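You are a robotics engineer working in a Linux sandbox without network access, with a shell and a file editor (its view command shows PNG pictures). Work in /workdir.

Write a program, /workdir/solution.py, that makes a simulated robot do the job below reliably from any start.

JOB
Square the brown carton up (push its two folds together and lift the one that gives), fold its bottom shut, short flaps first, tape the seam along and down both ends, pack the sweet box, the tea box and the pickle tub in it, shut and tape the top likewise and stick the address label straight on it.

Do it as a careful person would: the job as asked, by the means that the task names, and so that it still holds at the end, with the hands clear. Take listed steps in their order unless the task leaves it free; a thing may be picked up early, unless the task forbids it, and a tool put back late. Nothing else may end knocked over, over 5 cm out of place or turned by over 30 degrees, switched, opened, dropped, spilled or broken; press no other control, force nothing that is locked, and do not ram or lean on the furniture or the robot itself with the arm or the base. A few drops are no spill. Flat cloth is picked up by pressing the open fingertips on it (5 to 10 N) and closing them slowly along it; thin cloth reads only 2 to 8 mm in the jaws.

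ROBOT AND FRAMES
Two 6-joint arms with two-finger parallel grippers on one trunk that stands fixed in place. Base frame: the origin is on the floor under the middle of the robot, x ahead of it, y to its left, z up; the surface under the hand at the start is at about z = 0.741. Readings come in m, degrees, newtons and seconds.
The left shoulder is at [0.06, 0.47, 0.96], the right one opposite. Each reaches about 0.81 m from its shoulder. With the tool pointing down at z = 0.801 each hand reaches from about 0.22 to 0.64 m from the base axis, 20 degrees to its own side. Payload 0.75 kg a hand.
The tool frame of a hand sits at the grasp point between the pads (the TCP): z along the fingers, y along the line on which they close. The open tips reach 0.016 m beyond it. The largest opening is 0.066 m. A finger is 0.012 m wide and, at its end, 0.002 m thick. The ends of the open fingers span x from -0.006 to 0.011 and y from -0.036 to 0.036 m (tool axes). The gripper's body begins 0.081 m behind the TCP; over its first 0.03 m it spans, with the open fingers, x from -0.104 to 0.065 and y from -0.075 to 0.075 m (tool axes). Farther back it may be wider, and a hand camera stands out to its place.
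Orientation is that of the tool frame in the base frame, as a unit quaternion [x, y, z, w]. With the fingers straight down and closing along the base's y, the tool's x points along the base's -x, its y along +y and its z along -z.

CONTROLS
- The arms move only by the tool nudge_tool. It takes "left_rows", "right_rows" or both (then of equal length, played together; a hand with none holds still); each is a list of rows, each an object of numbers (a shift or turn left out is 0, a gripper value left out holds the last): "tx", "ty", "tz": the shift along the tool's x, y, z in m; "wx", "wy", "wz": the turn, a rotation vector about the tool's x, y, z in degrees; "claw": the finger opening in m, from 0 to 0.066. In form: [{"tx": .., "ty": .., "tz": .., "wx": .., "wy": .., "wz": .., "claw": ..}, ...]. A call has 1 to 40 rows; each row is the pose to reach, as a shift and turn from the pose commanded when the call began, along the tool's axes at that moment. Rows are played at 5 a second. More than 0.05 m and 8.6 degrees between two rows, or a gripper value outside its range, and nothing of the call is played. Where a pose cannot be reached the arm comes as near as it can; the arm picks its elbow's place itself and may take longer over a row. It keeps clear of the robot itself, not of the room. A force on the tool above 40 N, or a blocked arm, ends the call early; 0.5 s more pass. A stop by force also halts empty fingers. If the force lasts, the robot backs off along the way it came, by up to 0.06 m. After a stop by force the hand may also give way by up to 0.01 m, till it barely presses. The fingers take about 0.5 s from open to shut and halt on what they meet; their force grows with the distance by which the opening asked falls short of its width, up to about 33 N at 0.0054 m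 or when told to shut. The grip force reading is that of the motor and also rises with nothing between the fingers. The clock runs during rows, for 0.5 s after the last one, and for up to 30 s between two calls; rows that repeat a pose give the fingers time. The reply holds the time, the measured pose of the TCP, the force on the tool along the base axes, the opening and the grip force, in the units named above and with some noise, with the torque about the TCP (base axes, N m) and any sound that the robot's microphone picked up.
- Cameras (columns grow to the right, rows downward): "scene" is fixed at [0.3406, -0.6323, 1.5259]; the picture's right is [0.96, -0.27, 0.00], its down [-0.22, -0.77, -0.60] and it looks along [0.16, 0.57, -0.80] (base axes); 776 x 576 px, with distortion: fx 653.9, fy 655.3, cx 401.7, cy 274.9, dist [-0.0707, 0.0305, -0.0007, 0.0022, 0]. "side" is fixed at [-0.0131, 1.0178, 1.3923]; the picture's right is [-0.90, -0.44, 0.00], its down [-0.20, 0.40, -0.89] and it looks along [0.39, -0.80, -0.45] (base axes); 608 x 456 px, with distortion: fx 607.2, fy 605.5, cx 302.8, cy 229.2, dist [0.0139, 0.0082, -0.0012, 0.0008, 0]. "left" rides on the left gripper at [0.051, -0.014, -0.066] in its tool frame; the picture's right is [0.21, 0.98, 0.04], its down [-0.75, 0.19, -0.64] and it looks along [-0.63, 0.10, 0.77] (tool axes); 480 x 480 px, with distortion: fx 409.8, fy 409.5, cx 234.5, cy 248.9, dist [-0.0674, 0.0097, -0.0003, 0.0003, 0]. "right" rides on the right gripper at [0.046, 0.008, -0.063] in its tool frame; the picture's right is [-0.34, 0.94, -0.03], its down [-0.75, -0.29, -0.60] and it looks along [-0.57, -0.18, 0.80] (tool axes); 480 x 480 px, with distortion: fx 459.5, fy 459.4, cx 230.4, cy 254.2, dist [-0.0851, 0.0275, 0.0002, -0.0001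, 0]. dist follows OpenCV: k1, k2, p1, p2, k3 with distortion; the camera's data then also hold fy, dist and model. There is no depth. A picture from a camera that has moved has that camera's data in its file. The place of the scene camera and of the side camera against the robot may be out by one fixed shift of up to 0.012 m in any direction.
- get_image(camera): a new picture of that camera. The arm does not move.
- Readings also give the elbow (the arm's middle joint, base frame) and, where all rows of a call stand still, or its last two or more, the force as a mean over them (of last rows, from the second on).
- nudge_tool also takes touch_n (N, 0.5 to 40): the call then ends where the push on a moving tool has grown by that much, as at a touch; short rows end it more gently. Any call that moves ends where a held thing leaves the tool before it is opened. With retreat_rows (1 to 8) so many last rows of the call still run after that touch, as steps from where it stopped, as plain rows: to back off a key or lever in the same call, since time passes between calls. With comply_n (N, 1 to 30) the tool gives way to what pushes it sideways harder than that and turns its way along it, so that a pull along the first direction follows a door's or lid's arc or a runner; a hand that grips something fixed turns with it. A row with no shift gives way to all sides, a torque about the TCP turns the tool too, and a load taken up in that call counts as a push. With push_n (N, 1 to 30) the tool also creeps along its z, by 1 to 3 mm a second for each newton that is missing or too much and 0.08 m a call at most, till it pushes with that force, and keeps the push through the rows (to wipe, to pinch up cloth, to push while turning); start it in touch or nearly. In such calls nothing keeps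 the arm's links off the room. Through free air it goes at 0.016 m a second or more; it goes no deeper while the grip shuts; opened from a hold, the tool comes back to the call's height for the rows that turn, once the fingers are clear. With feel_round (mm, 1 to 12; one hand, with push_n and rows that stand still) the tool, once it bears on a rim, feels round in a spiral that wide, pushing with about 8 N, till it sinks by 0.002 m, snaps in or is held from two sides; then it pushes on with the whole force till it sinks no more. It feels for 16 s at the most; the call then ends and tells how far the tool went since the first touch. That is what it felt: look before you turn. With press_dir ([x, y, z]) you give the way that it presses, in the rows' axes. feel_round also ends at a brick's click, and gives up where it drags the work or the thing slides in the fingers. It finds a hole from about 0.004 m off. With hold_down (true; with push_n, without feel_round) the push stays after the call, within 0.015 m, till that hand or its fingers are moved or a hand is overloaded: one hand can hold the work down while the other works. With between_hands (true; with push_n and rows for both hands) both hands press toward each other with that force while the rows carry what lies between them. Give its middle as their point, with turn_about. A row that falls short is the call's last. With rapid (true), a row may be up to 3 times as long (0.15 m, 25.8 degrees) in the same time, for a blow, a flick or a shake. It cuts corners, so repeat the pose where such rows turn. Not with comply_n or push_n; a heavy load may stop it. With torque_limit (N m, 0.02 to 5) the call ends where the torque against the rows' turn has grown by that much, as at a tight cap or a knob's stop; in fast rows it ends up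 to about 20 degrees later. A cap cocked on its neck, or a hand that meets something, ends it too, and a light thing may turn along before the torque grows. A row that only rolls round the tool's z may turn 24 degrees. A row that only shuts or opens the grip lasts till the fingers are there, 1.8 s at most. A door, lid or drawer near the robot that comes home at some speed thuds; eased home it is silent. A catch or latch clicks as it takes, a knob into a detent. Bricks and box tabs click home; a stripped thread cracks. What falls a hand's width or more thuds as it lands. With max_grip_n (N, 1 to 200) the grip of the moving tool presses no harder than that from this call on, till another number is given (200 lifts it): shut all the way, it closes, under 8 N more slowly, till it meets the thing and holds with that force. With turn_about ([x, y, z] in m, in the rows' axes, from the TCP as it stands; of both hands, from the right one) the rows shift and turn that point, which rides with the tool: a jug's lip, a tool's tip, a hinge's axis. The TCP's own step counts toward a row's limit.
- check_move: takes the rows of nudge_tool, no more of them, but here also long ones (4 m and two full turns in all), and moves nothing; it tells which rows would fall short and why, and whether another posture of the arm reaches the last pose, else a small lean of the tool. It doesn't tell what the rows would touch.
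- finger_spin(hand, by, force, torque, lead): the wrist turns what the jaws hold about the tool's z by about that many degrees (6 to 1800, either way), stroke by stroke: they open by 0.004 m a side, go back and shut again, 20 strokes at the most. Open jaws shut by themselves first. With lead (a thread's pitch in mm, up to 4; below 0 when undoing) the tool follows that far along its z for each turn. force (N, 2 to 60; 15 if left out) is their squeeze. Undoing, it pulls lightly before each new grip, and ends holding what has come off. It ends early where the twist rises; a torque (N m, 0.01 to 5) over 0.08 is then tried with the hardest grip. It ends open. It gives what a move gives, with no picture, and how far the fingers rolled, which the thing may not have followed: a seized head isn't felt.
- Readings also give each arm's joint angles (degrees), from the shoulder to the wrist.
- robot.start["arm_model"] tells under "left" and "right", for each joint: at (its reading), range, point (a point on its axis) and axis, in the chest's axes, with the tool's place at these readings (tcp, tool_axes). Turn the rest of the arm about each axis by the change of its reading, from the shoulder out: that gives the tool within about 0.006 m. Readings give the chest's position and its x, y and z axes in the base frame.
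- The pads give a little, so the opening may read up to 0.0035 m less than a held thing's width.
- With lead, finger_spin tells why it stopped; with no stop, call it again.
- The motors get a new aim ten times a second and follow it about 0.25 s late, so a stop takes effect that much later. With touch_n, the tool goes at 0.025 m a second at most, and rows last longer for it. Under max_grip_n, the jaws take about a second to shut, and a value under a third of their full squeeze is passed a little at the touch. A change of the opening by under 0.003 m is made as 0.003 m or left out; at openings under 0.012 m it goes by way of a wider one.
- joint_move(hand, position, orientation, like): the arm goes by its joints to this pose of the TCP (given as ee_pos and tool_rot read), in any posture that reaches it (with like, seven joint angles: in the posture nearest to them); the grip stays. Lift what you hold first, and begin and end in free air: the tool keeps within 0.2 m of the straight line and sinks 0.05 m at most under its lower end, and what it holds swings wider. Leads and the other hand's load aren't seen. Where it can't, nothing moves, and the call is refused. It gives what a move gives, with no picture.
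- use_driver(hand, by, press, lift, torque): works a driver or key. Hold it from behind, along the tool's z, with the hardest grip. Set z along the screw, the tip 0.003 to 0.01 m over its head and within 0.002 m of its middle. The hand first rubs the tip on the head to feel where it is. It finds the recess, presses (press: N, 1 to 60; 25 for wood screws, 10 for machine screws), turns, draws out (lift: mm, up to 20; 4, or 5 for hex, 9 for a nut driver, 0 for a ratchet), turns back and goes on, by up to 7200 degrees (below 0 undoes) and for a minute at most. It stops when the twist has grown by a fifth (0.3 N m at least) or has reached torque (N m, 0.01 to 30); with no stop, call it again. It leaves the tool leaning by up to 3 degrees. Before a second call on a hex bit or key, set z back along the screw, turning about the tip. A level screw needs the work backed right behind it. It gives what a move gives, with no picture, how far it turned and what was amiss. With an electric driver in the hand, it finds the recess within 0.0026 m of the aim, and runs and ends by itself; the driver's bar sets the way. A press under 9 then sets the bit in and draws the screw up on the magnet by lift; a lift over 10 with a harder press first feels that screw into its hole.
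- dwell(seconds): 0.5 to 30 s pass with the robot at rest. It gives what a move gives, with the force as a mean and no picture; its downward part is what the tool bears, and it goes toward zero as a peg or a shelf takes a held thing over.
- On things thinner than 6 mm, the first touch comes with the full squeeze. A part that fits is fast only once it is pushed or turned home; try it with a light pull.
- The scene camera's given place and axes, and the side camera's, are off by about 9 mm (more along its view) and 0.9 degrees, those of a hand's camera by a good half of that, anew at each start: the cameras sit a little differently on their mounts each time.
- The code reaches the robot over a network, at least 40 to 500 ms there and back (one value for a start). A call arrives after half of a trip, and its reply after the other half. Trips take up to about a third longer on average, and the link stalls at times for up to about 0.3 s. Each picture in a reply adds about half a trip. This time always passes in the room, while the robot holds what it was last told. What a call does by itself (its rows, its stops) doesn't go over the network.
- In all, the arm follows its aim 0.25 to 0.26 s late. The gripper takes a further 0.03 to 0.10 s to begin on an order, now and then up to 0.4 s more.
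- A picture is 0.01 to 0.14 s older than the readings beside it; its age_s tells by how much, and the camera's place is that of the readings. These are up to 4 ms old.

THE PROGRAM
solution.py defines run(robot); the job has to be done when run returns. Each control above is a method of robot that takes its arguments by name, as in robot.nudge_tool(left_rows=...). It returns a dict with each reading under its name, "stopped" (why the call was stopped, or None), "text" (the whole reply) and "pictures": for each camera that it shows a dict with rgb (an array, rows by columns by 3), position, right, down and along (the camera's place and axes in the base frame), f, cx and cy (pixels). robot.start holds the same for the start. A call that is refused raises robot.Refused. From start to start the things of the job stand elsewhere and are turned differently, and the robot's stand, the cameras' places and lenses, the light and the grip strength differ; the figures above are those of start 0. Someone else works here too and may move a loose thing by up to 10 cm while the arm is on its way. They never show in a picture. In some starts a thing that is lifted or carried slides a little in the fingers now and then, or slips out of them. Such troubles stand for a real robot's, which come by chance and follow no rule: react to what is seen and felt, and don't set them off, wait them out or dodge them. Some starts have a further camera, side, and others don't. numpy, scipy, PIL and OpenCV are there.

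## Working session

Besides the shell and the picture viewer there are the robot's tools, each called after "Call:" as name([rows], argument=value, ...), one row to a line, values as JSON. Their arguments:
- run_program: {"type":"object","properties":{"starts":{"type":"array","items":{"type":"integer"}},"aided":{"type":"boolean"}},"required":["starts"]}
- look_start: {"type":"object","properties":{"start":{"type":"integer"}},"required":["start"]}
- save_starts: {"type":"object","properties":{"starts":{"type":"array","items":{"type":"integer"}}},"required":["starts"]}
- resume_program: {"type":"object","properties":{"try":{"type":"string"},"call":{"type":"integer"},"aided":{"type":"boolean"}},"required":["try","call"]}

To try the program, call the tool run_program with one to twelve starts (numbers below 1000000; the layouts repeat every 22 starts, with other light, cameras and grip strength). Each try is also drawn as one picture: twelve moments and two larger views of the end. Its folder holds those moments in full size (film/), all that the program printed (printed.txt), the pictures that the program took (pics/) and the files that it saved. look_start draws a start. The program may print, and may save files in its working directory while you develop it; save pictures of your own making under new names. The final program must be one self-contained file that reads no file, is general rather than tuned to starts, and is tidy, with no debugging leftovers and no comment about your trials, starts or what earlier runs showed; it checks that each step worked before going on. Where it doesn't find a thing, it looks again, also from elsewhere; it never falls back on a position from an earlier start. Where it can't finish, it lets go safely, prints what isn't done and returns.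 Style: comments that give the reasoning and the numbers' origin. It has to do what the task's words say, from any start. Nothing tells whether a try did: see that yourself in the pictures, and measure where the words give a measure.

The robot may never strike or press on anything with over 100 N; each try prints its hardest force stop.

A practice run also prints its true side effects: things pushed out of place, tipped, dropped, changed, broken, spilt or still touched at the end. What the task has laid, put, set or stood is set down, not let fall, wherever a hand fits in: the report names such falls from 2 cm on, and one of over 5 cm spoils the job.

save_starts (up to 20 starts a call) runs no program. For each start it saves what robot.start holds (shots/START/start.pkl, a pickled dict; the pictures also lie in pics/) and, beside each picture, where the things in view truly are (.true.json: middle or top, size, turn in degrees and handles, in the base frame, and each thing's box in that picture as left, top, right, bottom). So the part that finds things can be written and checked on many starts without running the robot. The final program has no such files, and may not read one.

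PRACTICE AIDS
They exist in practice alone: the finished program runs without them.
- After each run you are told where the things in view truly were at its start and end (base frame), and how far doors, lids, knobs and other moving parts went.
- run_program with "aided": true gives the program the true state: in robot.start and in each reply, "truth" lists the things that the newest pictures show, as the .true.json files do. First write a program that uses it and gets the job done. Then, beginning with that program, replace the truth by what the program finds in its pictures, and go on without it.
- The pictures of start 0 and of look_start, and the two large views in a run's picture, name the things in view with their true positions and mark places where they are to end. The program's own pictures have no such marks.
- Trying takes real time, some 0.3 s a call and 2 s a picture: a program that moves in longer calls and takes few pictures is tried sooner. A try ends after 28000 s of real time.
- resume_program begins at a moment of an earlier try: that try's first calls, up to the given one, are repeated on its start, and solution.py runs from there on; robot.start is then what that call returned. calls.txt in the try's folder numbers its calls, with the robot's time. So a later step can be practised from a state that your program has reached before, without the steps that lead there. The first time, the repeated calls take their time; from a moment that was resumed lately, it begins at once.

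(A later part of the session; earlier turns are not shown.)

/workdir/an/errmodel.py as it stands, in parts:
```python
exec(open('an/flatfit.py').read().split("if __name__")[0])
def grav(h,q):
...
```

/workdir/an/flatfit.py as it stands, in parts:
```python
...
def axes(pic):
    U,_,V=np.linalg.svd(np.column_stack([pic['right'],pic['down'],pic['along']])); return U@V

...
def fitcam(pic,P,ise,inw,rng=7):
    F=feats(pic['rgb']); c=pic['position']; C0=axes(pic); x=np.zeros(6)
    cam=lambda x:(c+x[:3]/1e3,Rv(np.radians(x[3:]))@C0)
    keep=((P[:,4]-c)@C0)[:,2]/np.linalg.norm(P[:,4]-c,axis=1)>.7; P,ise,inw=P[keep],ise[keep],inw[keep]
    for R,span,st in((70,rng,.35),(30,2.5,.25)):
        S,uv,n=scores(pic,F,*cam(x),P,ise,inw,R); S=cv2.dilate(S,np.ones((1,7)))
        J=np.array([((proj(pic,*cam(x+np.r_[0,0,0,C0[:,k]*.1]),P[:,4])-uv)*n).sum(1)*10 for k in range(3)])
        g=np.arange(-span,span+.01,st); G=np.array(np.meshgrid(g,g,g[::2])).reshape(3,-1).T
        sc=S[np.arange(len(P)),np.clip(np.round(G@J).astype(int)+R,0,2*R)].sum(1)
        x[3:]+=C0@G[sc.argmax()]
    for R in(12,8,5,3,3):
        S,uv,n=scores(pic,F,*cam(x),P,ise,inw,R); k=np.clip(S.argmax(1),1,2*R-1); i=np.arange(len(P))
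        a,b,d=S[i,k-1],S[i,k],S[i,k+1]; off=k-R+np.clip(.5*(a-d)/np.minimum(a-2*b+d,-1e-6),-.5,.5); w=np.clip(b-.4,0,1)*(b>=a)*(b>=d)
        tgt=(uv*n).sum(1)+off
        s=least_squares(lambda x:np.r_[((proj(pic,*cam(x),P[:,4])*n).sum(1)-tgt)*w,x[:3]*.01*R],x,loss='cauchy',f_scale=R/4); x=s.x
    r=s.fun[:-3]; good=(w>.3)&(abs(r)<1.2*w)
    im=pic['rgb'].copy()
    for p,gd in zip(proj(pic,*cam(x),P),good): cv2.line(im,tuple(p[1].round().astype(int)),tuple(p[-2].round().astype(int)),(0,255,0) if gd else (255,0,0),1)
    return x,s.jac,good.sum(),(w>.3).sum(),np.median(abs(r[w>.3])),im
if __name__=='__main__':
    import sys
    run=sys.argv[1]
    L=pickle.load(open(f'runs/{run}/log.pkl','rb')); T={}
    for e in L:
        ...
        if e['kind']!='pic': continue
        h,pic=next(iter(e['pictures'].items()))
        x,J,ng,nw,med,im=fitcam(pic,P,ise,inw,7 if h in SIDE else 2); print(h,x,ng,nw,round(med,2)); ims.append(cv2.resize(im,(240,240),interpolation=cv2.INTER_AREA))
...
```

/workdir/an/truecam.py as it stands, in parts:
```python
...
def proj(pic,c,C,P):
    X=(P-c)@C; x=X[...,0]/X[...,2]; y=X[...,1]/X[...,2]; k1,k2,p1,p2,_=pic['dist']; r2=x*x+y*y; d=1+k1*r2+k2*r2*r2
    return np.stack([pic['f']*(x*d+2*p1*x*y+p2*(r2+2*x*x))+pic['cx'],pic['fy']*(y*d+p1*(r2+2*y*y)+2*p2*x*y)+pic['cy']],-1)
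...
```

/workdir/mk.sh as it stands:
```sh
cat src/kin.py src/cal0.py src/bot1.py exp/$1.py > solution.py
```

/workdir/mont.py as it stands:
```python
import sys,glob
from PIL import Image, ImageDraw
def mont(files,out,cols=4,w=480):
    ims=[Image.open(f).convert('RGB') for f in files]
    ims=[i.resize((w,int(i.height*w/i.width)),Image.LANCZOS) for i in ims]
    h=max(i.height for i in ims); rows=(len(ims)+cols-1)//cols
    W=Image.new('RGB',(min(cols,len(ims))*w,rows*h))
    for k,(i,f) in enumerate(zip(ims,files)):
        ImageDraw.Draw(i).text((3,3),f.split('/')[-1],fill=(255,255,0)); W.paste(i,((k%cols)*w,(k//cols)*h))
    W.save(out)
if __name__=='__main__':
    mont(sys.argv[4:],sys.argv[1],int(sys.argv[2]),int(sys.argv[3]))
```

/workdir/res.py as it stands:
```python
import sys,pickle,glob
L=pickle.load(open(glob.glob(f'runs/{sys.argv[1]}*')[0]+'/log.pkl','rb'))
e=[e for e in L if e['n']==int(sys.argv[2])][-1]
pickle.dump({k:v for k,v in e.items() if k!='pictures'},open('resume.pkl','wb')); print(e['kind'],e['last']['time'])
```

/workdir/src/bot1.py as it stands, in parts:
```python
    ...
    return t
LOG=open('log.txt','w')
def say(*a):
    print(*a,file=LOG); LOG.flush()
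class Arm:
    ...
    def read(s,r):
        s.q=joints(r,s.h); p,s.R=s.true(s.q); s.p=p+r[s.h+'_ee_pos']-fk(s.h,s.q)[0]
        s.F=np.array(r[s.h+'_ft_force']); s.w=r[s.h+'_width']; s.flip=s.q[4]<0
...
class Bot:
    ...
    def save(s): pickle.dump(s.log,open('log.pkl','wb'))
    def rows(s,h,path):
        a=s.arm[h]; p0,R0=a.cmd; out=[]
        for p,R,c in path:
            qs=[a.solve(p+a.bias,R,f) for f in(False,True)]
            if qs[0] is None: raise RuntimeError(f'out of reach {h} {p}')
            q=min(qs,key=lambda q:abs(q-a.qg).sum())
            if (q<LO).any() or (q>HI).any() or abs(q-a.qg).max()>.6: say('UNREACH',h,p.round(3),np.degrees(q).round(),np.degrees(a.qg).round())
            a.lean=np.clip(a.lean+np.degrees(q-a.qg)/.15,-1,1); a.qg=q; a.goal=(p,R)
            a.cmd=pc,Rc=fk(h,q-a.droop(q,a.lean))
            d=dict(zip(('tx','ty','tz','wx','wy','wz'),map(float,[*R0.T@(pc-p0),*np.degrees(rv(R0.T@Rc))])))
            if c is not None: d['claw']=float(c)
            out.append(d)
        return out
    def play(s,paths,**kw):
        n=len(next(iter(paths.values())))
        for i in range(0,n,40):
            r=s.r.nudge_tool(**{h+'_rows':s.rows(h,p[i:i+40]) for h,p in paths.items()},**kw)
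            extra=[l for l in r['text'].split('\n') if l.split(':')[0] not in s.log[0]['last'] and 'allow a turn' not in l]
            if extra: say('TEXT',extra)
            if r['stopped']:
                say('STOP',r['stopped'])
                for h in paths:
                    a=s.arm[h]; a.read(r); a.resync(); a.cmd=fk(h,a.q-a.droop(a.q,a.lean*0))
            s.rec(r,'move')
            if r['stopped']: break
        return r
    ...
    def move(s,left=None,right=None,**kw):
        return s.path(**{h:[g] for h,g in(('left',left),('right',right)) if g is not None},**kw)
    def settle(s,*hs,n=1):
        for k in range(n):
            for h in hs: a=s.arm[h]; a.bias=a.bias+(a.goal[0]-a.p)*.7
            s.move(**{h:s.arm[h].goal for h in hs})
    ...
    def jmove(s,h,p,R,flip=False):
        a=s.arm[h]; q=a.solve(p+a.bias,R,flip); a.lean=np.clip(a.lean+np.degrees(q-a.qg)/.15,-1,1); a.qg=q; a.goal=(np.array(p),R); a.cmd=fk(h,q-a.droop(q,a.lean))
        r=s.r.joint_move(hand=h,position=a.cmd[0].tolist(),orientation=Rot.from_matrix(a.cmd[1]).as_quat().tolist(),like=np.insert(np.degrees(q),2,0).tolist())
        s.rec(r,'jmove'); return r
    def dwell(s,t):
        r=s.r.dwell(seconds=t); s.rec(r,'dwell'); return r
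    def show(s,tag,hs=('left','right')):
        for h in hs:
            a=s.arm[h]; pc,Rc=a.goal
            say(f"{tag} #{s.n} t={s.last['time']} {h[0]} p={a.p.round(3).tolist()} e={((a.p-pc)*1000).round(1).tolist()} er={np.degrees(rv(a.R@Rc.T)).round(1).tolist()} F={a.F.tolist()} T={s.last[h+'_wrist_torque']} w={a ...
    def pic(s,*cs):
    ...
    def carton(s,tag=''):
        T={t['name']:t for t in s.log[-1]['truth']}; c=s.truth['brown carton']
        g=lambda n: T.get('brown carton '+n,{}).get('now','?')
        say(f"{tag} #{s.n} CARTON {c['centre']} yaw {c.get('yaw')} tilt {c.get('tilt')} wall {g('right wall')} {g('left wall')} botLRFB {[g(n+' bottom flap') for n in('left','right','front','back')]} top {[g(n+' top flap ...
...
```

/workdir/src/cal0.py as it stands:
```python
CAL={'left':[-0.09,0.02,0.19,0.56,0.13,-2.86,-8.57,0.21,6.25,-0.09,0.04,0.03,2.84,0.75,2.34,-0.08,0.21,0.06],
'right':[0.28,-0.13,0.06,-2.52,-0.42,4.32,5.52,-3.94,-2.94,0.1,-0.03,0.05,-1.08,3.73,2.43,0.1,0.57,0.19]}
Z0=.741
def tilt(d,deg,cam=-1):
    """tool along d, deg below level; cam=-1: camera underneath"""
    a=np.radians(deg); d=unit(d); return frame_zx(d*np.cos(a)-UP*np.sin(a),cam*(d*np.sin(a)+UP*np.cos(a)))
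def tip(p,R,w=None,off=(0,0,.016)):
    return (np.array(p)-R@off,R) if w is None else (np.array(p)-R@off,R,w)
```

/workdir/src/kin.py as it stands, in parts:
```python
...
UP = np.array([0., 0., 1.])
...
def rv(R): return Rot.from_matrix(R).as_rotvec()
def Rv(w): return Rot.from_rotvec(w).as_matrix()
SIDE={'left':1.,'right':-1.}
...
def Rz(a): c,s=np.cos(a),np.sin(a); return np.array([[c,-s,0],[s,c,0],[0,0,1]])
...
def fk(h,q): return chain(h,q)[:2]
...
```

```bash
cd /workdir; R=$(ls -d runs/* | tail -1); cut -d' ' -f1,2,4- $R/log.txt | sed 's/ T=.*//; s/ er=[^ ]*//'; python3 mont.py v/a.png 5 384 $(ls $R/p/*left.png | head -10)
```

```text
TEXT ['left_mean [-4.97, 1.37, -0.14]', 'right_mean force: [-0.87, -0.1, 1.74]']
TEXT ['left_mean [-5.12, 1.02, -0.02]', 'right_mean force: [-2.65, -2.24, -0.14]']
above #24 l p=[0.486,0.015,0.783] e=[3.1,-5.7,15.4] F=[0.7,-0.9,2.3]
above #24 r p=[0.468,-0.378,0.778] e=[6.2,2.6,10.2] F=[1.7,1.1,2.7]
settled #25 l p=[0.483,0.017,0.773] e=[0.1,-3.4,4.6] F=[0.5,-1.0,1.8]
settled #25 r p=[0.465,-0.377,0.77] e=[2.5,2.7,1.6] F=[0.9,-0.2,2.0]
TEXT ['left_mean [-4.1, 3.01, 2.12]', 'right_mean force: [0.64, 0.27, 2.34]']
z0.008 #30 l p=[0.482,0.018,0.765] e=[-1.4,-2.2,1.3] F=[-4.0,3.6,1.8]
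z0.008 #30 r p=[0.464,-0.377,0.764] e=[2.1,3.4,0.2] F=[0.5,1.0,2.1]
TEXT ['left_mean [-4.99, 4.24, 1.86]', 'right_mean force: [-0.42, 0.36, 3.3]']
z0.004 #31 l p=[0.483,0.018,0.763] e=[-0.3,-2.5,2.5] F=[-4.5,2.9,2.0]
z0.004 #31 r p=[0.464,-0.377,0.761] e=[1.9,3.6,1.4] F=[0.5,1.0,4.0]
TEXT ['left_mean [-8.63, 7.33, 3.61]', 'right_mean force: [-4.39, 0.9, 8.13]']
z0 #32 l p=[0.484,0.017,0.761] e=[0.2,-3.1,4.7] F=[-9.3,7.7,3.9]
z0 #32 r p=[0.465,-0.376,0.76] e=[2.9,4.3,3.9] F=[-4.3,0.0,7.9]
TEXT ['left_mean [-10.42, 9.44, 7.26]', 'right_mean force: [-5.83, -1.83, 15.17]']
z-0.004 #33 l p=[0.484,0.017,0.761] e=[0.9,-3.3,8.7] F=[-10.1,9.3,7.5]
z-0.004 #33 r p=[0.466,-0.376,0.76] e=[3.5,4.5,7.7] F=[-6.4,-0.7,15.5]
TEXT ['left_mean [-11.86, 12.65, 11.64]', 'right_mean force: [-12.48, -3.08, 24.56]']
z-0.008 #34 l p=[0.485,0.016,0.76] e=[1.9,-4.5,12.1] F=[-12.5,11.8,11.3]
z-0.008 #34 r p=[0.466,-0.376,0.76] e=[3.9,4.3,11.5] F=[-12.2,-2.9,25.5]
TEXT ['left_mean [-12.12, 13.07, 15.47]', 'right_mean force: [-15.91, -3.82, 30.31]']
z-0.012 #35 l p=[0.485,0.016,0.76] e=[2.1,-4.5,15.9] F=[-13.7,13.6,16.9]
z-0.012 #35 r p=[0.466,-0.376,0.759] e=[4.0,4.4,15.4] F=[-14.5,-4.0,30.0]
TEXT ['left_mean [-14.33, 15.94, 19.43]', 'right_mean force: [-18.86, -4.9, 37.28]', 'stops so far: 1, the hardest at 42 N', 'stopped in row 3 (right hand): the force on the tool passed its limit at 42 N (the readings are from after the stop); the commanded pose is now the measured one']
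STOP stopped row 3 (right hand): the force on the tool passed its limit at 42 N (the readings are from after the stop); the commanded pose is now the measured one
z-0.016 #36 l p=[0.485,0.016,0.76] e=[0.0,0.0,0.0] F=[1.5,0.5,4.8]
z-0.016 #36 r p=[0.466,-0.375,0.76] e=[0.0,0.0,0.0] F=[-0.9,-0.1,6.0]
TEXT ['left_mean [0.38, -0.71, 17.73]', 'right_mean force: [-5.84, 1.01, 29.49]', 'stops so far: 1, the hardest at 42 N']
z-0.008 #37 l p=[0.485,0.016,0.76] e=[2.2,-4.4,12.4] F=[-3.6,2.7,18.5]
z-0.008 #37 r p=[0.466,-0.376,0.759] e=[4.1,4.0,11.3] F=[-7.5,1.2,30.6]
TEXT ['left_mean [2.89, -3.54, 5.55]', 'right_mean force: [4.49, 3.56, 9.34]', 'stops so far: 1, the hardest at 42 N']
z0 #38 l p=[0.485,0.016,0.761] e=[1.6,-4.3,5.0] F=[4.0,-4.7,5.2]
z0 #38 r p=[0.466,-0.376,0.759] e=[3.5,4.1,3.3] F=[5.5,3.9,7.7]
TEXT ['left_mean [7.8, -8.01, 2.27]', 'right_mean force: [7.08, 3.69, 3.63]', 'stops so far: 1, the hardest at 42 N']
z0.004 #39 l p=[0.485,0.017,0.761] e=[1.4,-3.3,1.2] F=[7.1,-7.8,0.7]
z0.004 #39 r p=[0.465,-0.377,0.76] e=[2.4,3.5,-0.5] F=[7.1,3.8,3.8]
TEXT ['stops far: 1, the hardest at 42 N']
TEXT ['left_mean [-7.04, 7.31, 11.86]', 'right_mean force: [-6.42, -3.92, 15.18]', 'stops so far: 1, the hardest at 42 N']
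x0.265 #41 l p=[0.485,0.017,0.761] e=[1.8,-1.5,3.8] F=[-7.7,6.1,12.4]
x0.265 #41 r p=[0.465,-0.377,0.759] e=[2.4,-6.6,1.1] F=[-5.3,-4.0,15.8]
 #41 [0.477, -0.1, 0.743] yaw -93.0 tilt 0 wall 2.0 2.0 botLRFB [0, ?, 0, 0.0] top [0, ?, 0, 0.0]
TEXT ['left_mean [-6.98, 7.13, 11.94]', 'right_mean force: [-5.78, -6.72, 17.2]', 'stops so far: 1, the hardest at 42 N']
x0.26 #42 l p=[0.485,0.017,0.761] e=[1.9,-1.5,3.8] F=[-6.1,7.3,11.9]
x0.26 #42 r p=[0.465,-0.377,0.759] e=[2.2,-11.6,1.1] F=[-6.6,-6.4,17.0]
 #42 [0.477, -0.1, 0.743] yaw -93.0 tilt 0 wall 2.0 2.0 botLRFB [0, ?, 0, 0.0] top [0, ?, 0, 0.0]
TEXT ['left_mean [-6.55, 6.48, 11.57]', 'right_mean force: [-6.52, -9.27, 20.15]', 'stops so far: 1, the hardest at 42 N']
x0.255 #43 l p=[0.485,0.017,0.761] e=[1.9,-1.5,3.8] F=[-7.5,6.3,10.9]
x0.255 #43 r p=[0.465,-0.377,0.759] e=[1.9,-16.7,1.1] F=[-6.0,-9.2,20.0]
 #43 [0.477, -0.1, 0.743] yaw -93.0 tilt 0 wall 2.0 2.0 botLRFB [0, ?, 0, 0.0] top [0, ?, 0, 0.0]
TEXT ['left_mean [-6.24, 6.93, 11.74]', 'right_mean force: [-8.98, -12.06, 21.83]', 'stops so far: 1, the hardest at 42 N']
x0.25 #44 l p=[0.485,0.017,0.761] e=[1.9,-1.5,3.7] F=[-6.9,5.5,12.5]
x0.25 #44 r p=[0.465,-0.377,0.759] e=[1.8,-21.6,1.2] F=[-8.9,-11.6,22.0]
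 #44 [0.477, -0.1, 0.743] yaw -93.0 tilt 0 wall 2.0 2.0 botLRFB [0, ?, 0, 0.0] top [0, ?, 0, 0.0]
TEXT ['left_mean [-6.58, 6.85, 12.02]', 'right_mean force: [-10.95, -13.78, 22.75]', 'stops so far: 1, the hardest at 42 N']
x0.245 #45 l p=[0.485,0.017,0.761] e=[1.8,-1.3,3.9] F=[-6.3,6.3,12.6]
x0.245 #45 r p=[0.466,-0.376,0.759] e=[2.0,-26.2,1.1] F=[-11.1,-14.5,22.1]
 #45 [0.477, -0.1, 0.743] yaw -93.0 tilt 0 wall 2.0 2.0 botLRFB [0, ?, 0, 0.0] top [0, ?, 0, 0.0]
TEXT ['stops far: 1, the hardest at 42 N']
th5 #47 l p=[0.485,0.017,0.761] e=[1.5,-1.2,4.1] F=[-7.3,8.2,12.8]
th5 #47 r p=[0.461,-0.359,0.762] e=[-2.6,-8.3,-5.7] F=[3.4,-3.2,-1.0]
 #47 [0.478, -0.096, 0.743] yaw -94.0 tilt 0 wall 2.0 2.0 botLRFB [0, ?, 0, 0.0] top [0, ?, 0, 0.0]
TEXT ['stops far: 1, the hardest at 42 N']
th10 #48 l p=[0.485,0.017,0.761] e=[1.5,-1.2,4.1] F=[-5.4,8.1,13.9]
th10 #48 r p=[0.459,-0.36,0.769] e=[-4.9,-9.1,-10.1] F=[4.9,-2.9,-3.9]
 #48 [0.478, -0.096, 0.745] yaw -93.0 tilt 1 wall 2.0 2.0 botLRFB [0, ?, 0, 0.0] top [0, ?, 0, 0.0]
TEXT ['stops far: 1, the hardest at 42 N']
th20 #49 l p=[0.485,0.017,0.761] e=[1.5,-1.3,4.0] F=[-6.9,7.2,12.0]
th20 #49 r p=[0.461,-0.36,0.79] e=[-3.2,-13.8,-11.6] F=[4.3,-6.5,-3.3]
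 #49 [0.478, -0.096, 0.752] yaw -93.0 tilt 5 wall 2.0 2.0 botLRFB [0, ?, 0, 0.0] top [0, ?, 0, 0.0]
TEXT ['stops far: 1, the hardest at 42 N']
th30 #52 l p=[0.485,0.017,0.761] e=[1.6,-1.2,4.0] F=[-6.4,7.9,13.1]
th30 #52 r p=[0.462,-0.36,0.808] e=[-3.0,-21.5,-13.2] F=[-3.3,-9.7,3.1]
 #52 [0.478, -0.095, 0.758] yaw -93.0 tilt 8 wall 2.0 2.0 botLRFB [0, -0, 0, ?] top [0, -0, 0, ?]
TEXT ['stops far: 1, the hardest at 42 N']
th45 #53 l p=[0.486,0.019,0.761] e=[2.6,0.2,3.8] F=[-6.8,7.9,12.5]
th45 #53 r p=[0.468,-0.338,0.839] e=[2.2,-19.3,-7.5] F=[-4.3,-7.7,4.7]
 #53 [0.48, -0.095, 0.743] yaw -93.0 tilt 0 wall 36.4 36.4 botLRFB [0, -0, 0, ?] top [0, -0, 0, 0.0]
TEXT ['stops far: 1, the hardest at 42 N']
th60 #56 l p=[0.486,0.019,0.761] e=[2.7,0.3,3.7] F=[-7.6,6.7,12.3]
th60 #56 r p=[0.473,-0.312,0.869] e=[5.5,-22.8,-0.5] F=[1.7,-12.4,6.8]
 #56 [0.48, -0.096, 0.743] yaw -93.0 tilt 0 wall 51.7 51.7 botLRFB [0, -0, 0, ?] top [0, -0, 0, 0.0]
TEXT ['stops far: 1, the hardest at 42 N']
th75 #57 l p=[0.486,0.019,0.761] e=[3.0,0.6,3.6] F=[-8.7,10.0,12.3]
th75 #57 r p=[0.476,-0.276,0.891] e=[7.6,-20.1,7.9] F=[-7.8,-14.2,13.8]
 #57 [0.48, -0.096, 0.744] yaw -93.0 tilt 0 wall 68.4 68.4 botLRFB [0, -0, 0, ?] top [0, -0, 0, 0.0]
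TEXT ['stops far: 1, the hardest at 42 N']
th90 #58 l p=[0.502,0.032,0.761] e=[18.3,13.9,4.0] F=[-8.9,16.6,13.1]
th90 #58 r p=[0.493,-0.263,0.893] e=[22.2,-43.4,4.8] F=[-6.2,-21.5,10.7]
 #58 [0.496, -0.083, 0.743] yaw -92.0 tilt 0 wall 69.1 69.1 botLRFB [0, -0, 0, ?] top [0, -0, 0.1, 0.0]
 #61 [0.496, -0.083, 0.743] yaw -92.0 tilt 0 wall 69.1 69.1 botLRFB [0, -0, 0, ?] top [0, -0, 0.1, 0.0]
TEXT ['stops far: 1, the hardest at 42 N']
back80 #62 [0.493, -0.084, 0.743] yaw -95.0 tilt 0 wall 68.8 68.8 botLRFB [0, -0, 0, ?] top [0, -0, 0.1, 0.0]
TEXT ['stops far: 1, the hardest at 42 N']
back70 #63 [0.495, -0.082, 0.761] yaw -93.0 tilt 10 wall 42.8 42.8 botLRFB [0, -0, 0, 0.0] top [0, -0, 0.1, 0.0]
TEXT ['stops far: 1, the hardest at 42 N']
back60 #64 [0.495, -0.083, 0.752] yaw -94.0 tilt 5 wall 42.6 42.6 botLRFB [0, -0, 0, 0.0] top [0, -0, 0.1, 0.0]
TEXT ['stops far: 1, the hardest at 42 N']
back45 #65 [0.494, -0.083, 0.743] yaw -94.0 tilt 0 wall 38.8 38.8 botLRFB [0, -0, 0, 0.0] top [0, -0, 0.1, ?]
 #66 [0.494, -0.083, 0.743] yaw -94.0 tilt 0 wall 38.6 38.6 botLRFB [0, -0, 0, 0.0] top [0, -0, 0.1, ?]
real 95
```

View /workdir/v/a.png

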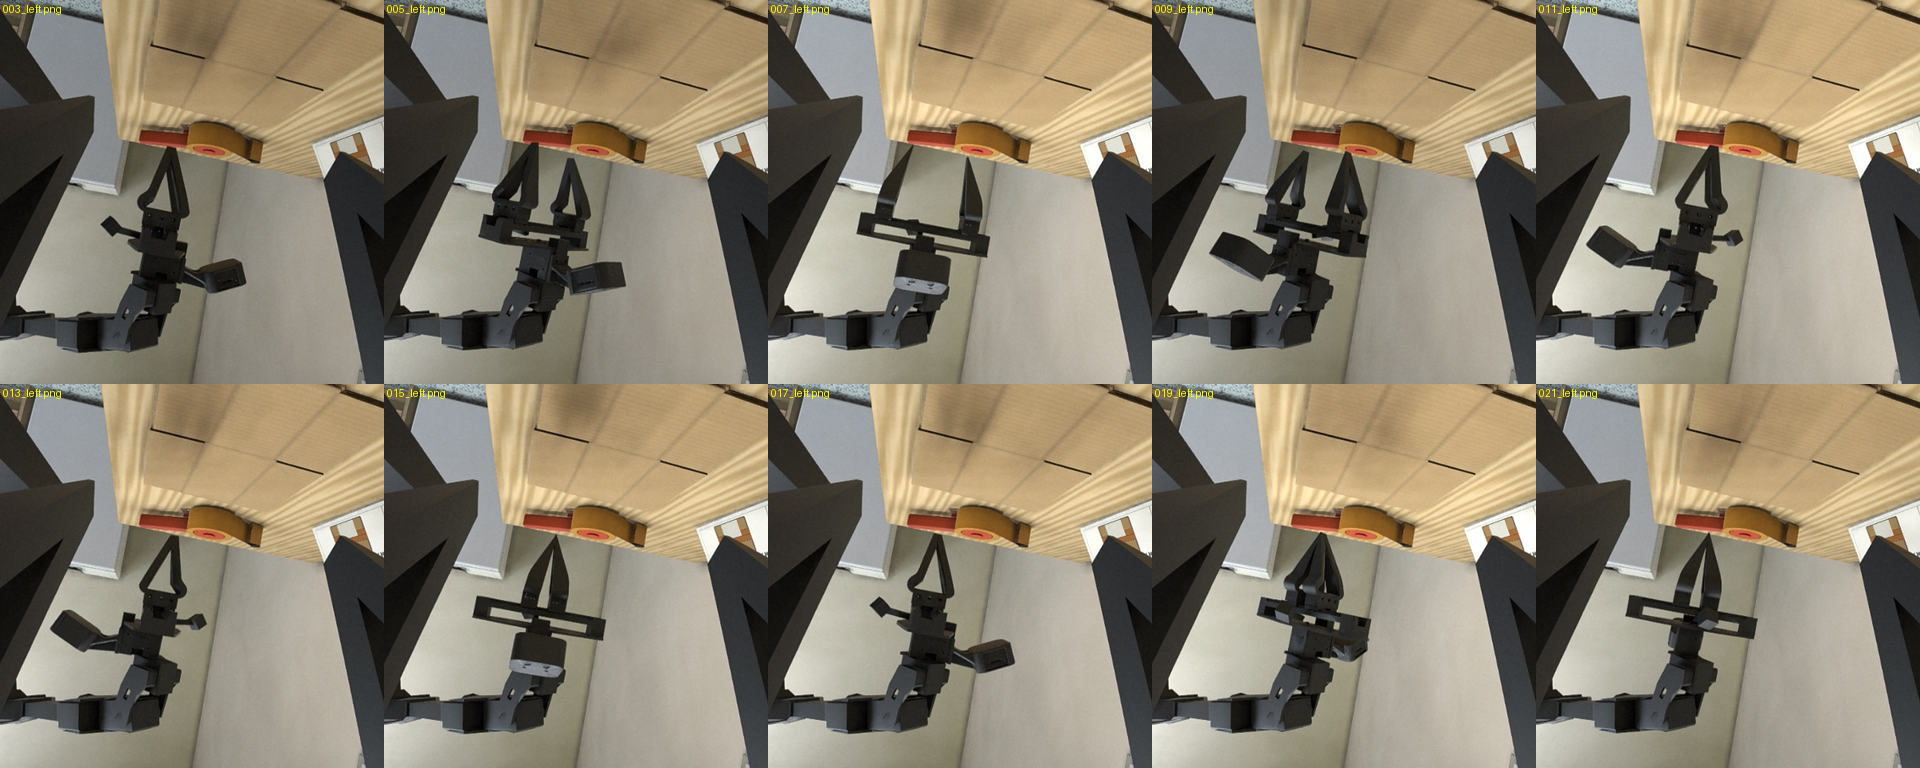

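```bash
cd /workdir; cat > an/lib.py <<'E'
exec(open('an/flatfit.py').read().split("if __name__")[0])
exec(open('src/cal0.py').read())
import glob
def load(run): return pickle.load(open(glob.glob(f'runs/{run}*')[0]+'/log.pkl','rb'))
def camof(e):
    h,pic=next(iter(e['pictures'].items()))
    if h not in SIDE:
        x=np.array({'scene':[6.09,5.12,-1.39,-.17,.54,.3],'side':[12.3,4.57,-12.09,-.23,-.38,-.41]}[h])
        return pic,pic['position']+x[:3]/1e3,Rv(np.radians(x[3:]))@axes(pic)
    a=e['arms'][h]; R=fk(h,a['q'])[1]; p=np.array(e['last'][h+'_ee_pos']); z=a['cal']
    return pic,a['p']+a['R']@(R.T@(pic['position']-p)+z[6:9]/1e3),a['R']@Rv(np.radians(z[9:12]))@R.T@axes(pic)
def ortho(e,o,ex,ey,xr,yr,res=.0005,grid=.02,gamma=.6):
    pic,c,C=camof(e); xs=np.arange(*xr,res); ys=np.arange(*yr,res)[::-1]
    uv=proj(pic,c,C,o+xs[None,:,None]*np.array(ex)+ys[:,None,None]*np.array(ey)).astype(np.float32)
    im=cv2.remap((255*(pic['rgb']/255.)**gamma).astype(np.uint8),uv[...,0],uv[...,1],cv2.INTER_CUBIC); g=im.copy()
    for x in np.arange(np.ceil(xr[0]/grid)*grid,xr[1],grid):
        i=int(round((x-xr[0])/res)); cv2.line(g,(i,0),(i,9999),(0,255,255)); cv2.putText(im,f'{x*1000:.0f}',(i+2,12),0,.35,(255,0,0)); cv2.putText(g,f'{x*1000:.0f}',(i+2,12),0,.35,(255,0,0))
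    for y in np.arange(np.ceil(yr[0]/grid)*grid,yr[1],grid):
        i=int(round((ys[0]-y)/res)); cv2.line(g,(0,i),(9999,i),(0,255,255)); cv2.putText(im,f'{y*1000:.0f}',(2,i-2),0,.35,(255,0,0)); cv2.putText(g,f'{y*1000:.0f}',(2,i-2),0,.35,(255,0,0))
    return cv2.addWeighted(im,.65,g,.35,0)
def out(ims,name='v/a.png'): cv2.imwrite(name,np.hstack(ims)[...,::-1])
E
python3 - <<'E'
exec(open('an/lib.py').read())
L={e['n']:e for e in load('004')}
ims=[]
for n,ax in((17,0),(7,1),(21,1)):
    a=L[n]['arms']['right']; ims.append(ortho(L[n],a['p'],a['R'][:,ax],a['R'][:,2],(-.14,.1) if ax==0 else(-.1,.1),(-.26,.03),res=.0004))
out(ims)
E
R=$(ls -d runs/* | tail -1); python3 mont.py v/b.png 3 600 $R/p/054* $R/p/059* $R/p/060*
```

```text
(no output)
```

View /workdir/v/a.png

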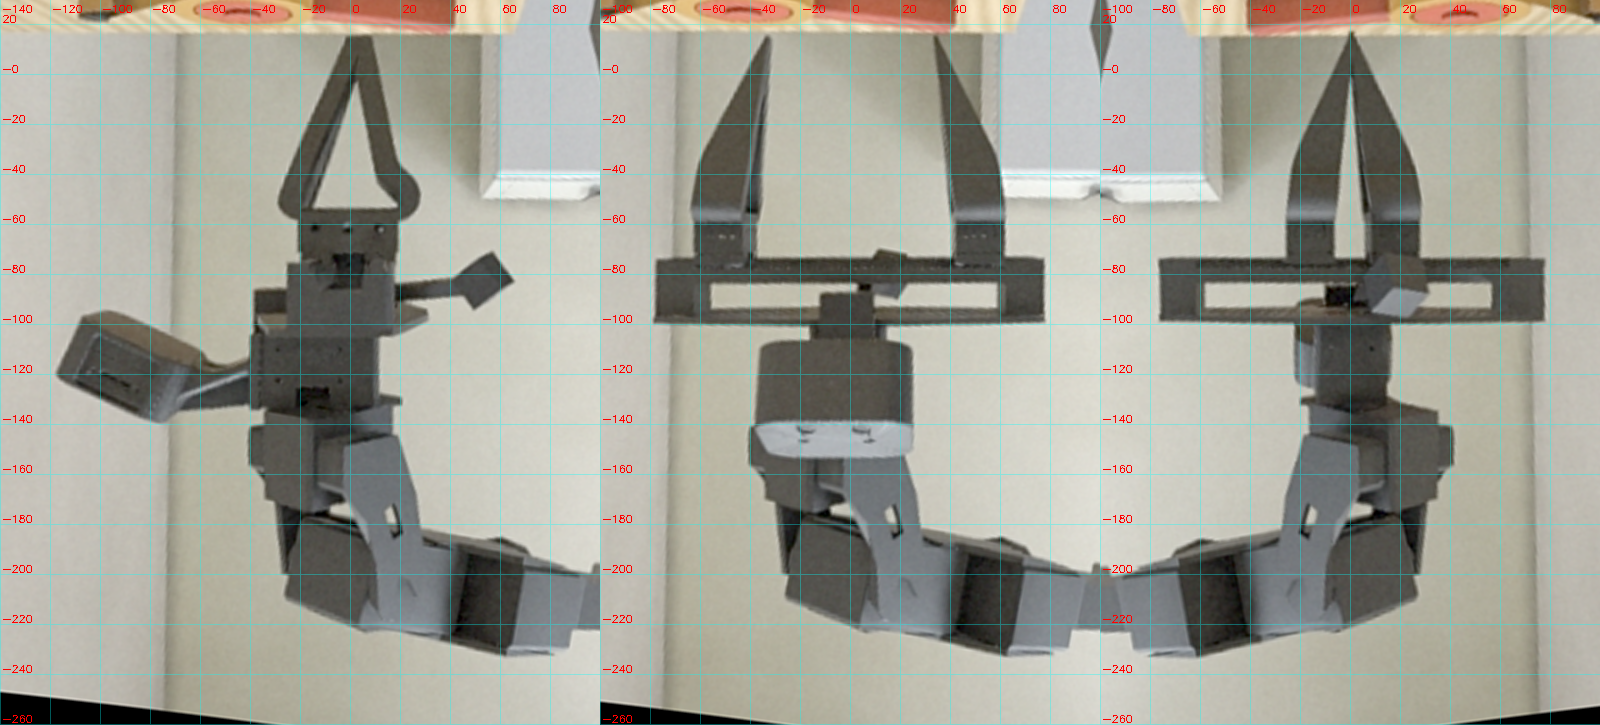

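View /workdir/v/b.png

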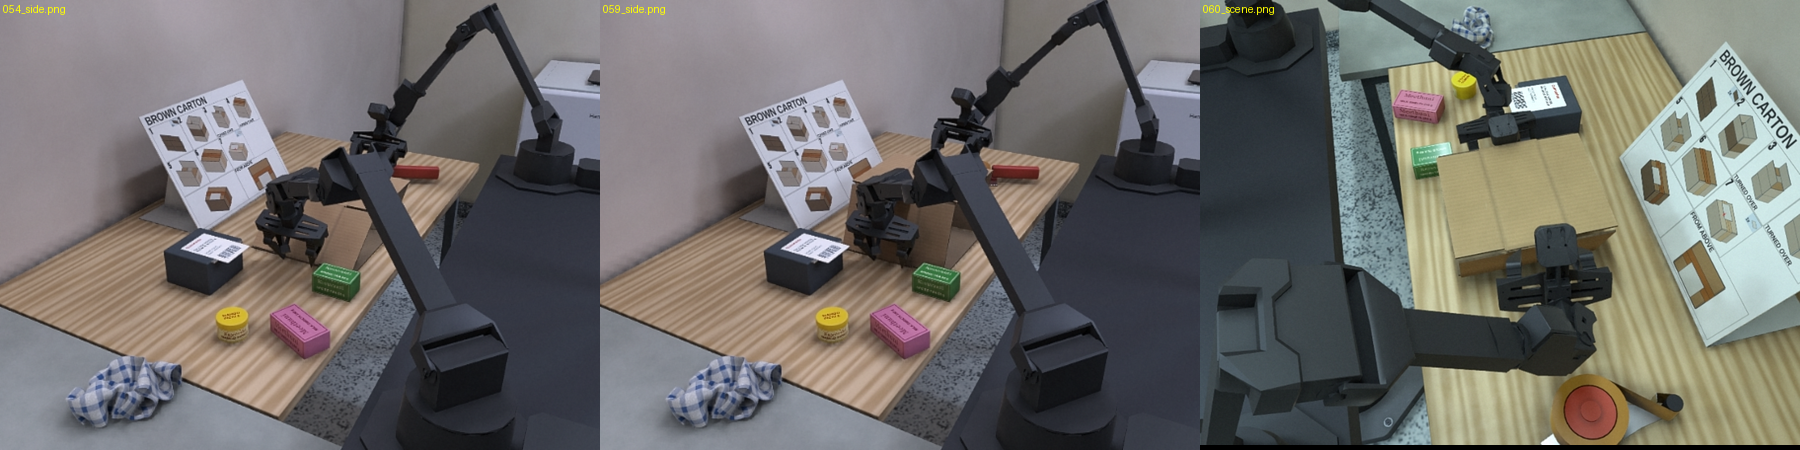

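```bash
cd /workdir
python3 - <<'E'
s=open('src/bot1.py').read()
s=s.replace("and 'allow a turn' not in l]","and not any(k in l for k in('allow a turn','mean force','stops so far','stopped in'))]")
s=s.replace("def rows(s,h,path):","def rows(s,h,path,ff=True):").replace("a.lean=np.clip(a.lean+np.degrees(q-a.qg)/.15,-1,1); a.qg=q; a.goal=(p,R)","a.lean=np.clip(a.lean+np.degrees(q-a.qg)/.4,-1,1)*ff; a.qg=q; a.goal=(p,R)")
s=s.replace("def play(s,paths,**kw):","def play(s,paths,ff=True,**kw):").replace("s.rows(h,p[i:i+40])","s.rows(h,p[i:i+40],ff)")
s=s.replace("""say(f"{tag} #{s.n} t={s.last['time']} {h[0]} p={a.p.round(3).tolist()} e={((a.p-pc)*1000).round(1).tolist()} er={np.degrees(rv(a.R@Rc.T)).round(1).tolist()} F={a.F.tolist()} T={s.last[h+'_wrist_torque']} w={a.w} q={np.degrees(a.q).round().astype(int).tolist()}".replace(', ',','))""",
"""I=lambda v:np.round(v).astype(int).tolist()
            say((f"{tag} #{s.n} {h[0]} e={I((a.p-pc)*1000)} er={I(np.degrees(rv(a.R@Rc.T)))} F={I(a.F)} w={a.w}"+(f" T={s.last[h+'_wrist_torque']} q={I(np.degrees(a.q))}" if full else '')).replace(', ',','))""").replace("def show(s,tag,hs=('left','right')):","def show(s,tag,hs=('left','right'),full=False):")
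s=s.replace("LOG=open('log.txt','w')","LOG=open('log.txt','w')\nRR_,LL_=['right'],['left']")
open('src/bot1.py','w').write(s)
E
cat > exp/e4.py <<'E'
def cframe(b):
    c=b.truth['brown carton']; A=Rz(np.radians(c['yaw'])); o=np.r_[c['centre'][:2],Z0]
    return (lambda x,y,z:o+A@[x,y,z]),A[:,0],A[:,1]
def main(b):
    g=np.array([.468,-.494,.77])
    for d in([0,0,.24],[.1,.02,.15],[.13,.04,.11],[-.06,-.04,.15]):
        b.move(right=(g+d,tilt([1,.3,0],55,1)),hold=2) if d[0] else b.jmove('right',g+d,tilt([1,.3,0],55,1))
        b.pic('right')
    P,a,u=cframe(b)
    RL=tilt(a,45); RR=tilt(-a,65)
    b.jmove('right',*tip(P(.275,0,.15),RR))
    b.move(left=tip(P(-.11,0,.1),RL,.066))
    b.move(left=tip(P(-.108,0,.012),RL),right=tip(P(.265,0,.012),RR),hold=3); b.show('above'); b.settle('left','right'); b.show('settled')
    b.move(left=tip(P(-.108,0,.002),RL),right=tip(P(.265,0,.006),RR),hold=2); b.show('down'); b.pic('scene')
    b.move(right=tip(P(.235,0,.006),RR),step=.01,hold=2); b.show('push'); b.carton()
    for th in(5,10,15,20,30,45,60,75,90):
        t=np.radians(th); RR=tilt(-a,max(65-th,25)); r=.13 if th<25 else .138
        b.move(right=tip(P(.105+r*np.cos(t),0,r*np.sin(t)),RR),step=.008); b.show(f'th{th}',RR_); b.carton()
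    b.pic('scene')
    b.move(right=tip(P(.22,0,.13),RR),step=.01); b.carton('released'); b.pic('scene'); b.carton()
    b.dwell(10); b.carton()
E
sh mk.sh e4
```

```text
(no output)
```

Call:
run_program(starts=[0], aided=true)

```text
start 0: the program ran to its end; ended at 54 s after 28 calls; force stops 0; side effects: parcel label feed is still touched; picture: runs/005_start0/film.png
truly, at the start (base frame, m): brown carton middle [0.477, -0.1, 0.743], turned -93.0 degrees; sweet box middle [0.367, 0.255, 0.76], turned -28.0 degrees; brown carton inside top [0.432, -0.098, 0.82], turned -93.0 degrees; tea box middle [0.37, 0.083, 0.762], turned 177.0 degrees; pickle tub middle [0.48, 0.294, 0.761], turned -135.0 degrees; address label middle [0.605, 0.148, 0.816], turned -93.0 degrees; brown carton left bottom flap middle [0.394, -0.066, 0.75], turned to 0.0 degrees (shut 90.0, open 0.0); brown carton front bottom flap middle [0.388, -0.096, 0.743], turned to 0.0 degrees (shut 90.0, open 0.0); brown carton back bottom flap middle [0.38, -0.245, 0.752], turned to 0.0 degrees (shut 90.0, open 0.0); brown carton left wall middle [0.478, -0.07, 0.75], turned to 2.0 degrees (shut 90.0, open 0.0); brown carton right bottom flap middle [0.383, -0.276, 0.746], turned to -0.0 degrees (shut 90.0, open 0.0); brown carton back wall middle [0.469, -0.25, 0.752], turned to 178.0 degrees (shut 90.0, open 0.0); brown carton right wall middle [0.467, -0.28, 0.746], turned to 2.0 degrees (shut 90.0, open 0.0); brown carton left top flap middle [0.563, -0.075, 0.75], turned to 0.0 degrees (shut 90.0, open 0.0); brown carton front top flap middle [0.566, -0.105, 0.743], turned to 0.0 degrees (shut 90.0, open 0.0); brown carton back top flap middle [0.558, -0.255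, 0.752], turned to 0.0 degrees (shut 90.0, open 0.0)
truly, at the end (base frame, m): brown carton middle [0.489, -0.088, 0.743], turned -92.0 degrees; sweet box middle [0.367, 0.255, 0.76], turned -28.0 degrees; brown carton inside top [0.445, -0.087, 0.82], turned -92.0 degrees; tea box middle [0.37, 0.083, 0.762], turned 177.0 degrees; pickle tub middle [0.48, 0.294, 0.761], turned -135.0 degrees; address label middle [0.606, 0.149, 0.816], turned -93.0 degrees; brown carton left wall middle [0.49, -0.058, 0.75], turned to 2.0 degrees (shut 90.0, open 0.0); brown carton left bottom flap middle [0.405, -0.055, 0.749], turned to 0.2 degrees (shut 90.0, open 0.0); brown carton left top flap middle [0.575, -0.061, 0.749], turned to 0.2 degrees (shut 90.0, open 0.0); brown carton front bottom flap middle [0.4, -0.085, 0.743], turned to -0.0 degrees (shut 90.0, open 0.0); brown carton front top flap middle [0.578, -0.091, 0.743], turned to 0.0 degrees (shut 90.0, open 0.0); brown carton back wall middle [0.484, -0.238, 0.752], turned to 178.0 degrees (shut 90.0, open 0.0); brown carton right bottom flap middle [0.399, -0.265, 0.746], turned to 0.1 degrees (shut 90.0, open 0.0); brown carton back bottom flap middle [0.396, -0.235, 0.752], turned to 0.3 degrees (shut 90.0, open 0.0); label feeder middle [0.632, 0.148, 0.779], turned -93.0 degrees; red tape gun middle [0.468, -0.494, 0.77], turned 21.0 degrees
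truly, parts that move: brown carton left bottom flap turns from 90 (shut) to 0 (open) degrees: 0 at the start, 0 to 0.2 on the way, 0.2 at the end; brown carton front bottom flap turns from 90 (shut) to 0 (open) degrees: 0 at the start, 0 to 0 on the way, -0 at the end; brown carton back bottom flap turns from 90 (shut) to 0 (open) degrees: 0 at the start, 0 to 0.3 on the way, 0.3 at the end; brown carton left wall turns from 90 (shut) to 0 (open) degrees: 2 at the start, 2 to 2.1 on the way, 2 at the end; brown carton right bottom flap turns from 90 (shut) to 0 (open) degrees: -0 at the start, -0 to 0.1 on the way, 0.1 at the end; brown carton back wall turns from 90 (shut) to 0 (open) degrees: 178 at the start, 177.9 to 178 on the way, 178 at the end; brown carton right wall turns from 90 (shut) to 0 (open) degrees: 2 at the start, 2 to 2.1 on the way, 2 at the end; brown carton left top flap turns from 90 (shut) to 0 (open) degrees: 0 at the start, 0 to 0.2 on the way, 0.2 at the end
```

```bash
cd /workdir; R=$(ls -d runs/* | tail -1); cat $R/log.txt | sed 's/botLRFB.*//'; python3 - <<'E'
exec(open('an/lib.py').read())
E=[e for e in load('005') if e['kind']=='pic']
A=Rz(np.radians(21)); o=np.array([.468,-.494,.741])
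a=ortho(E[0],o+UP*.05,A[:,0],A[:,1],(-.17,.17),(-.08,.08),res=.0004,grid=.02,gamma=.8)
b=ortho(E[0],o+UP*.002,A[:,0],A[:,1],(-.17,.17),(-.08,.08),res=.0004,grid=.02,gamma=.8)
c=ortho(E[1],o+UP*.053,A[:,0],A[:,1],(.05,.17),(-.08,.08),res=.0002,grid=.01)
out([np.vstack([a,b]),c])
E
```

```text
above #11 l e=[6,-5,15] er=[-1,-1,0] F=[-6,4,3] w=0.066
above #11 r e=[1,-1,0] er=[0,0,0] F=[0,0,2] w=0.066
settled #12 l e=[2,-2,7] er=[-1,-1,0] F=[0,-2,3] w=0.066
settled #12 r e=[0,0,0] er=[0,0,0] F=[1,0,1] w=0.066
down #13 l e=[0,-1,6] er=[-1,0,0] F=[-7,6,6] w=0.066
down #13 r e=[0,0,0] er=[0,0,0] F=[1,0,2] w=0.066
push #15 l e=[7,4,6] er=[-1,-1,1] F=[-6,9,7] w=0.066
push #15 r e=[3,-16,-2] er=[0,0,-2] F=[-6,-8,2] w=0.066
 #15 CARTON [0.482, -0.094, 0.743] yaw -94.0 tilt 0 wall 2.0 2.0 
th5 #16 r e=[4,-13,-1] er=[-1,-1,-1] F=[0,-8,2] w=0.066
 #16 CARTON [0.485, -0.092, 0.744] yaw -93.0 tilt 0 wall 2.0 2.0 
th10 #17 r e=[2,-14,-4] er=[-1,0,-1] F=[3,-7,-1] w=0.066
 #17 CARTON [0.486, -0.091, 0.746] yaw -93.0 tilt 2 wall 2.0 2.0 
th15 #18 r e=[1,-15,-6] er=[-1,0,-1] F=[2,-8,-1] w=0.066
 #18 CARTON [0.486, -0.091, 0.749] yaw -94.0 tilt 3 wall 2.0 2.0 
th20 #19 r e=[2,-17,-5] er=[-1,-1,-1] F=[3,-8,0] w=0.066
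 #19 CARTON [0.487, -0.09, 0.752] yaw -94.0 tilt 5 wall 2.0 2.0 
th30 #20 r e=[2,-15,-1] er=[-1,0,-2] F=[1,-7,3] w=0.066
 #20 CARTON [0.487, -0.089, 0.761] yaw -94.0 tilt 10 wall 2.0 2.0 
th45 #21 r e=[8,-31,1] er=[-1,-1,-4] F=[-3,-17,7] w=0.0658
 #21 CARTON [0.487, -0.087, 0.77] yaw -94.0 tilt 15 wall 2.0 2.1 
STOP stopped in row 5 (right hand): the arm was blocked (hand on something outside); the commanded pose is now the measured one
th60 #22 r e=[0,0,0] er=[0,0,0] F=[0,0,1] w=0.066
 #22 CARTON [0.492, -0.082, 0.777] yaw -91.0 tilt 19 wall 2.1 2.1 
STOP stopped in row 11 (right hand): the arm was blocked (hand on something outside); the commanded pose is now the measured one
th75 #23 r e=[0,0,0] er=[0,0,0] F=[1,-1,1] w=0.066
 #23 CARTON [0.49, -0.079, 0.781] yaw -92.0 tilt 21 wall 2.1 2.1 
th90 #24 r e=[-4,-1,-1] er=[0,0,0] F=[-5,-2,2] w=0.066
 #24 CARTON [0.489, -0.088, 0.743] yaw -92.0 tilt 0 wall 2.0 2.0 
released #26 CARTON [0.489, -0.088, 0.743] yaw -92.0 tilt 0 wall 2.0 2.0 
 #27 CARTON [0.489, -0.088, 0.743] yaw -92.0 tilt 0 wall 2.0 2.0 
 #28 CARTON [0.489, -0.088, 0.743] yaw -92.0 tilt 0 wall 2.0 2.0 
real 59
```

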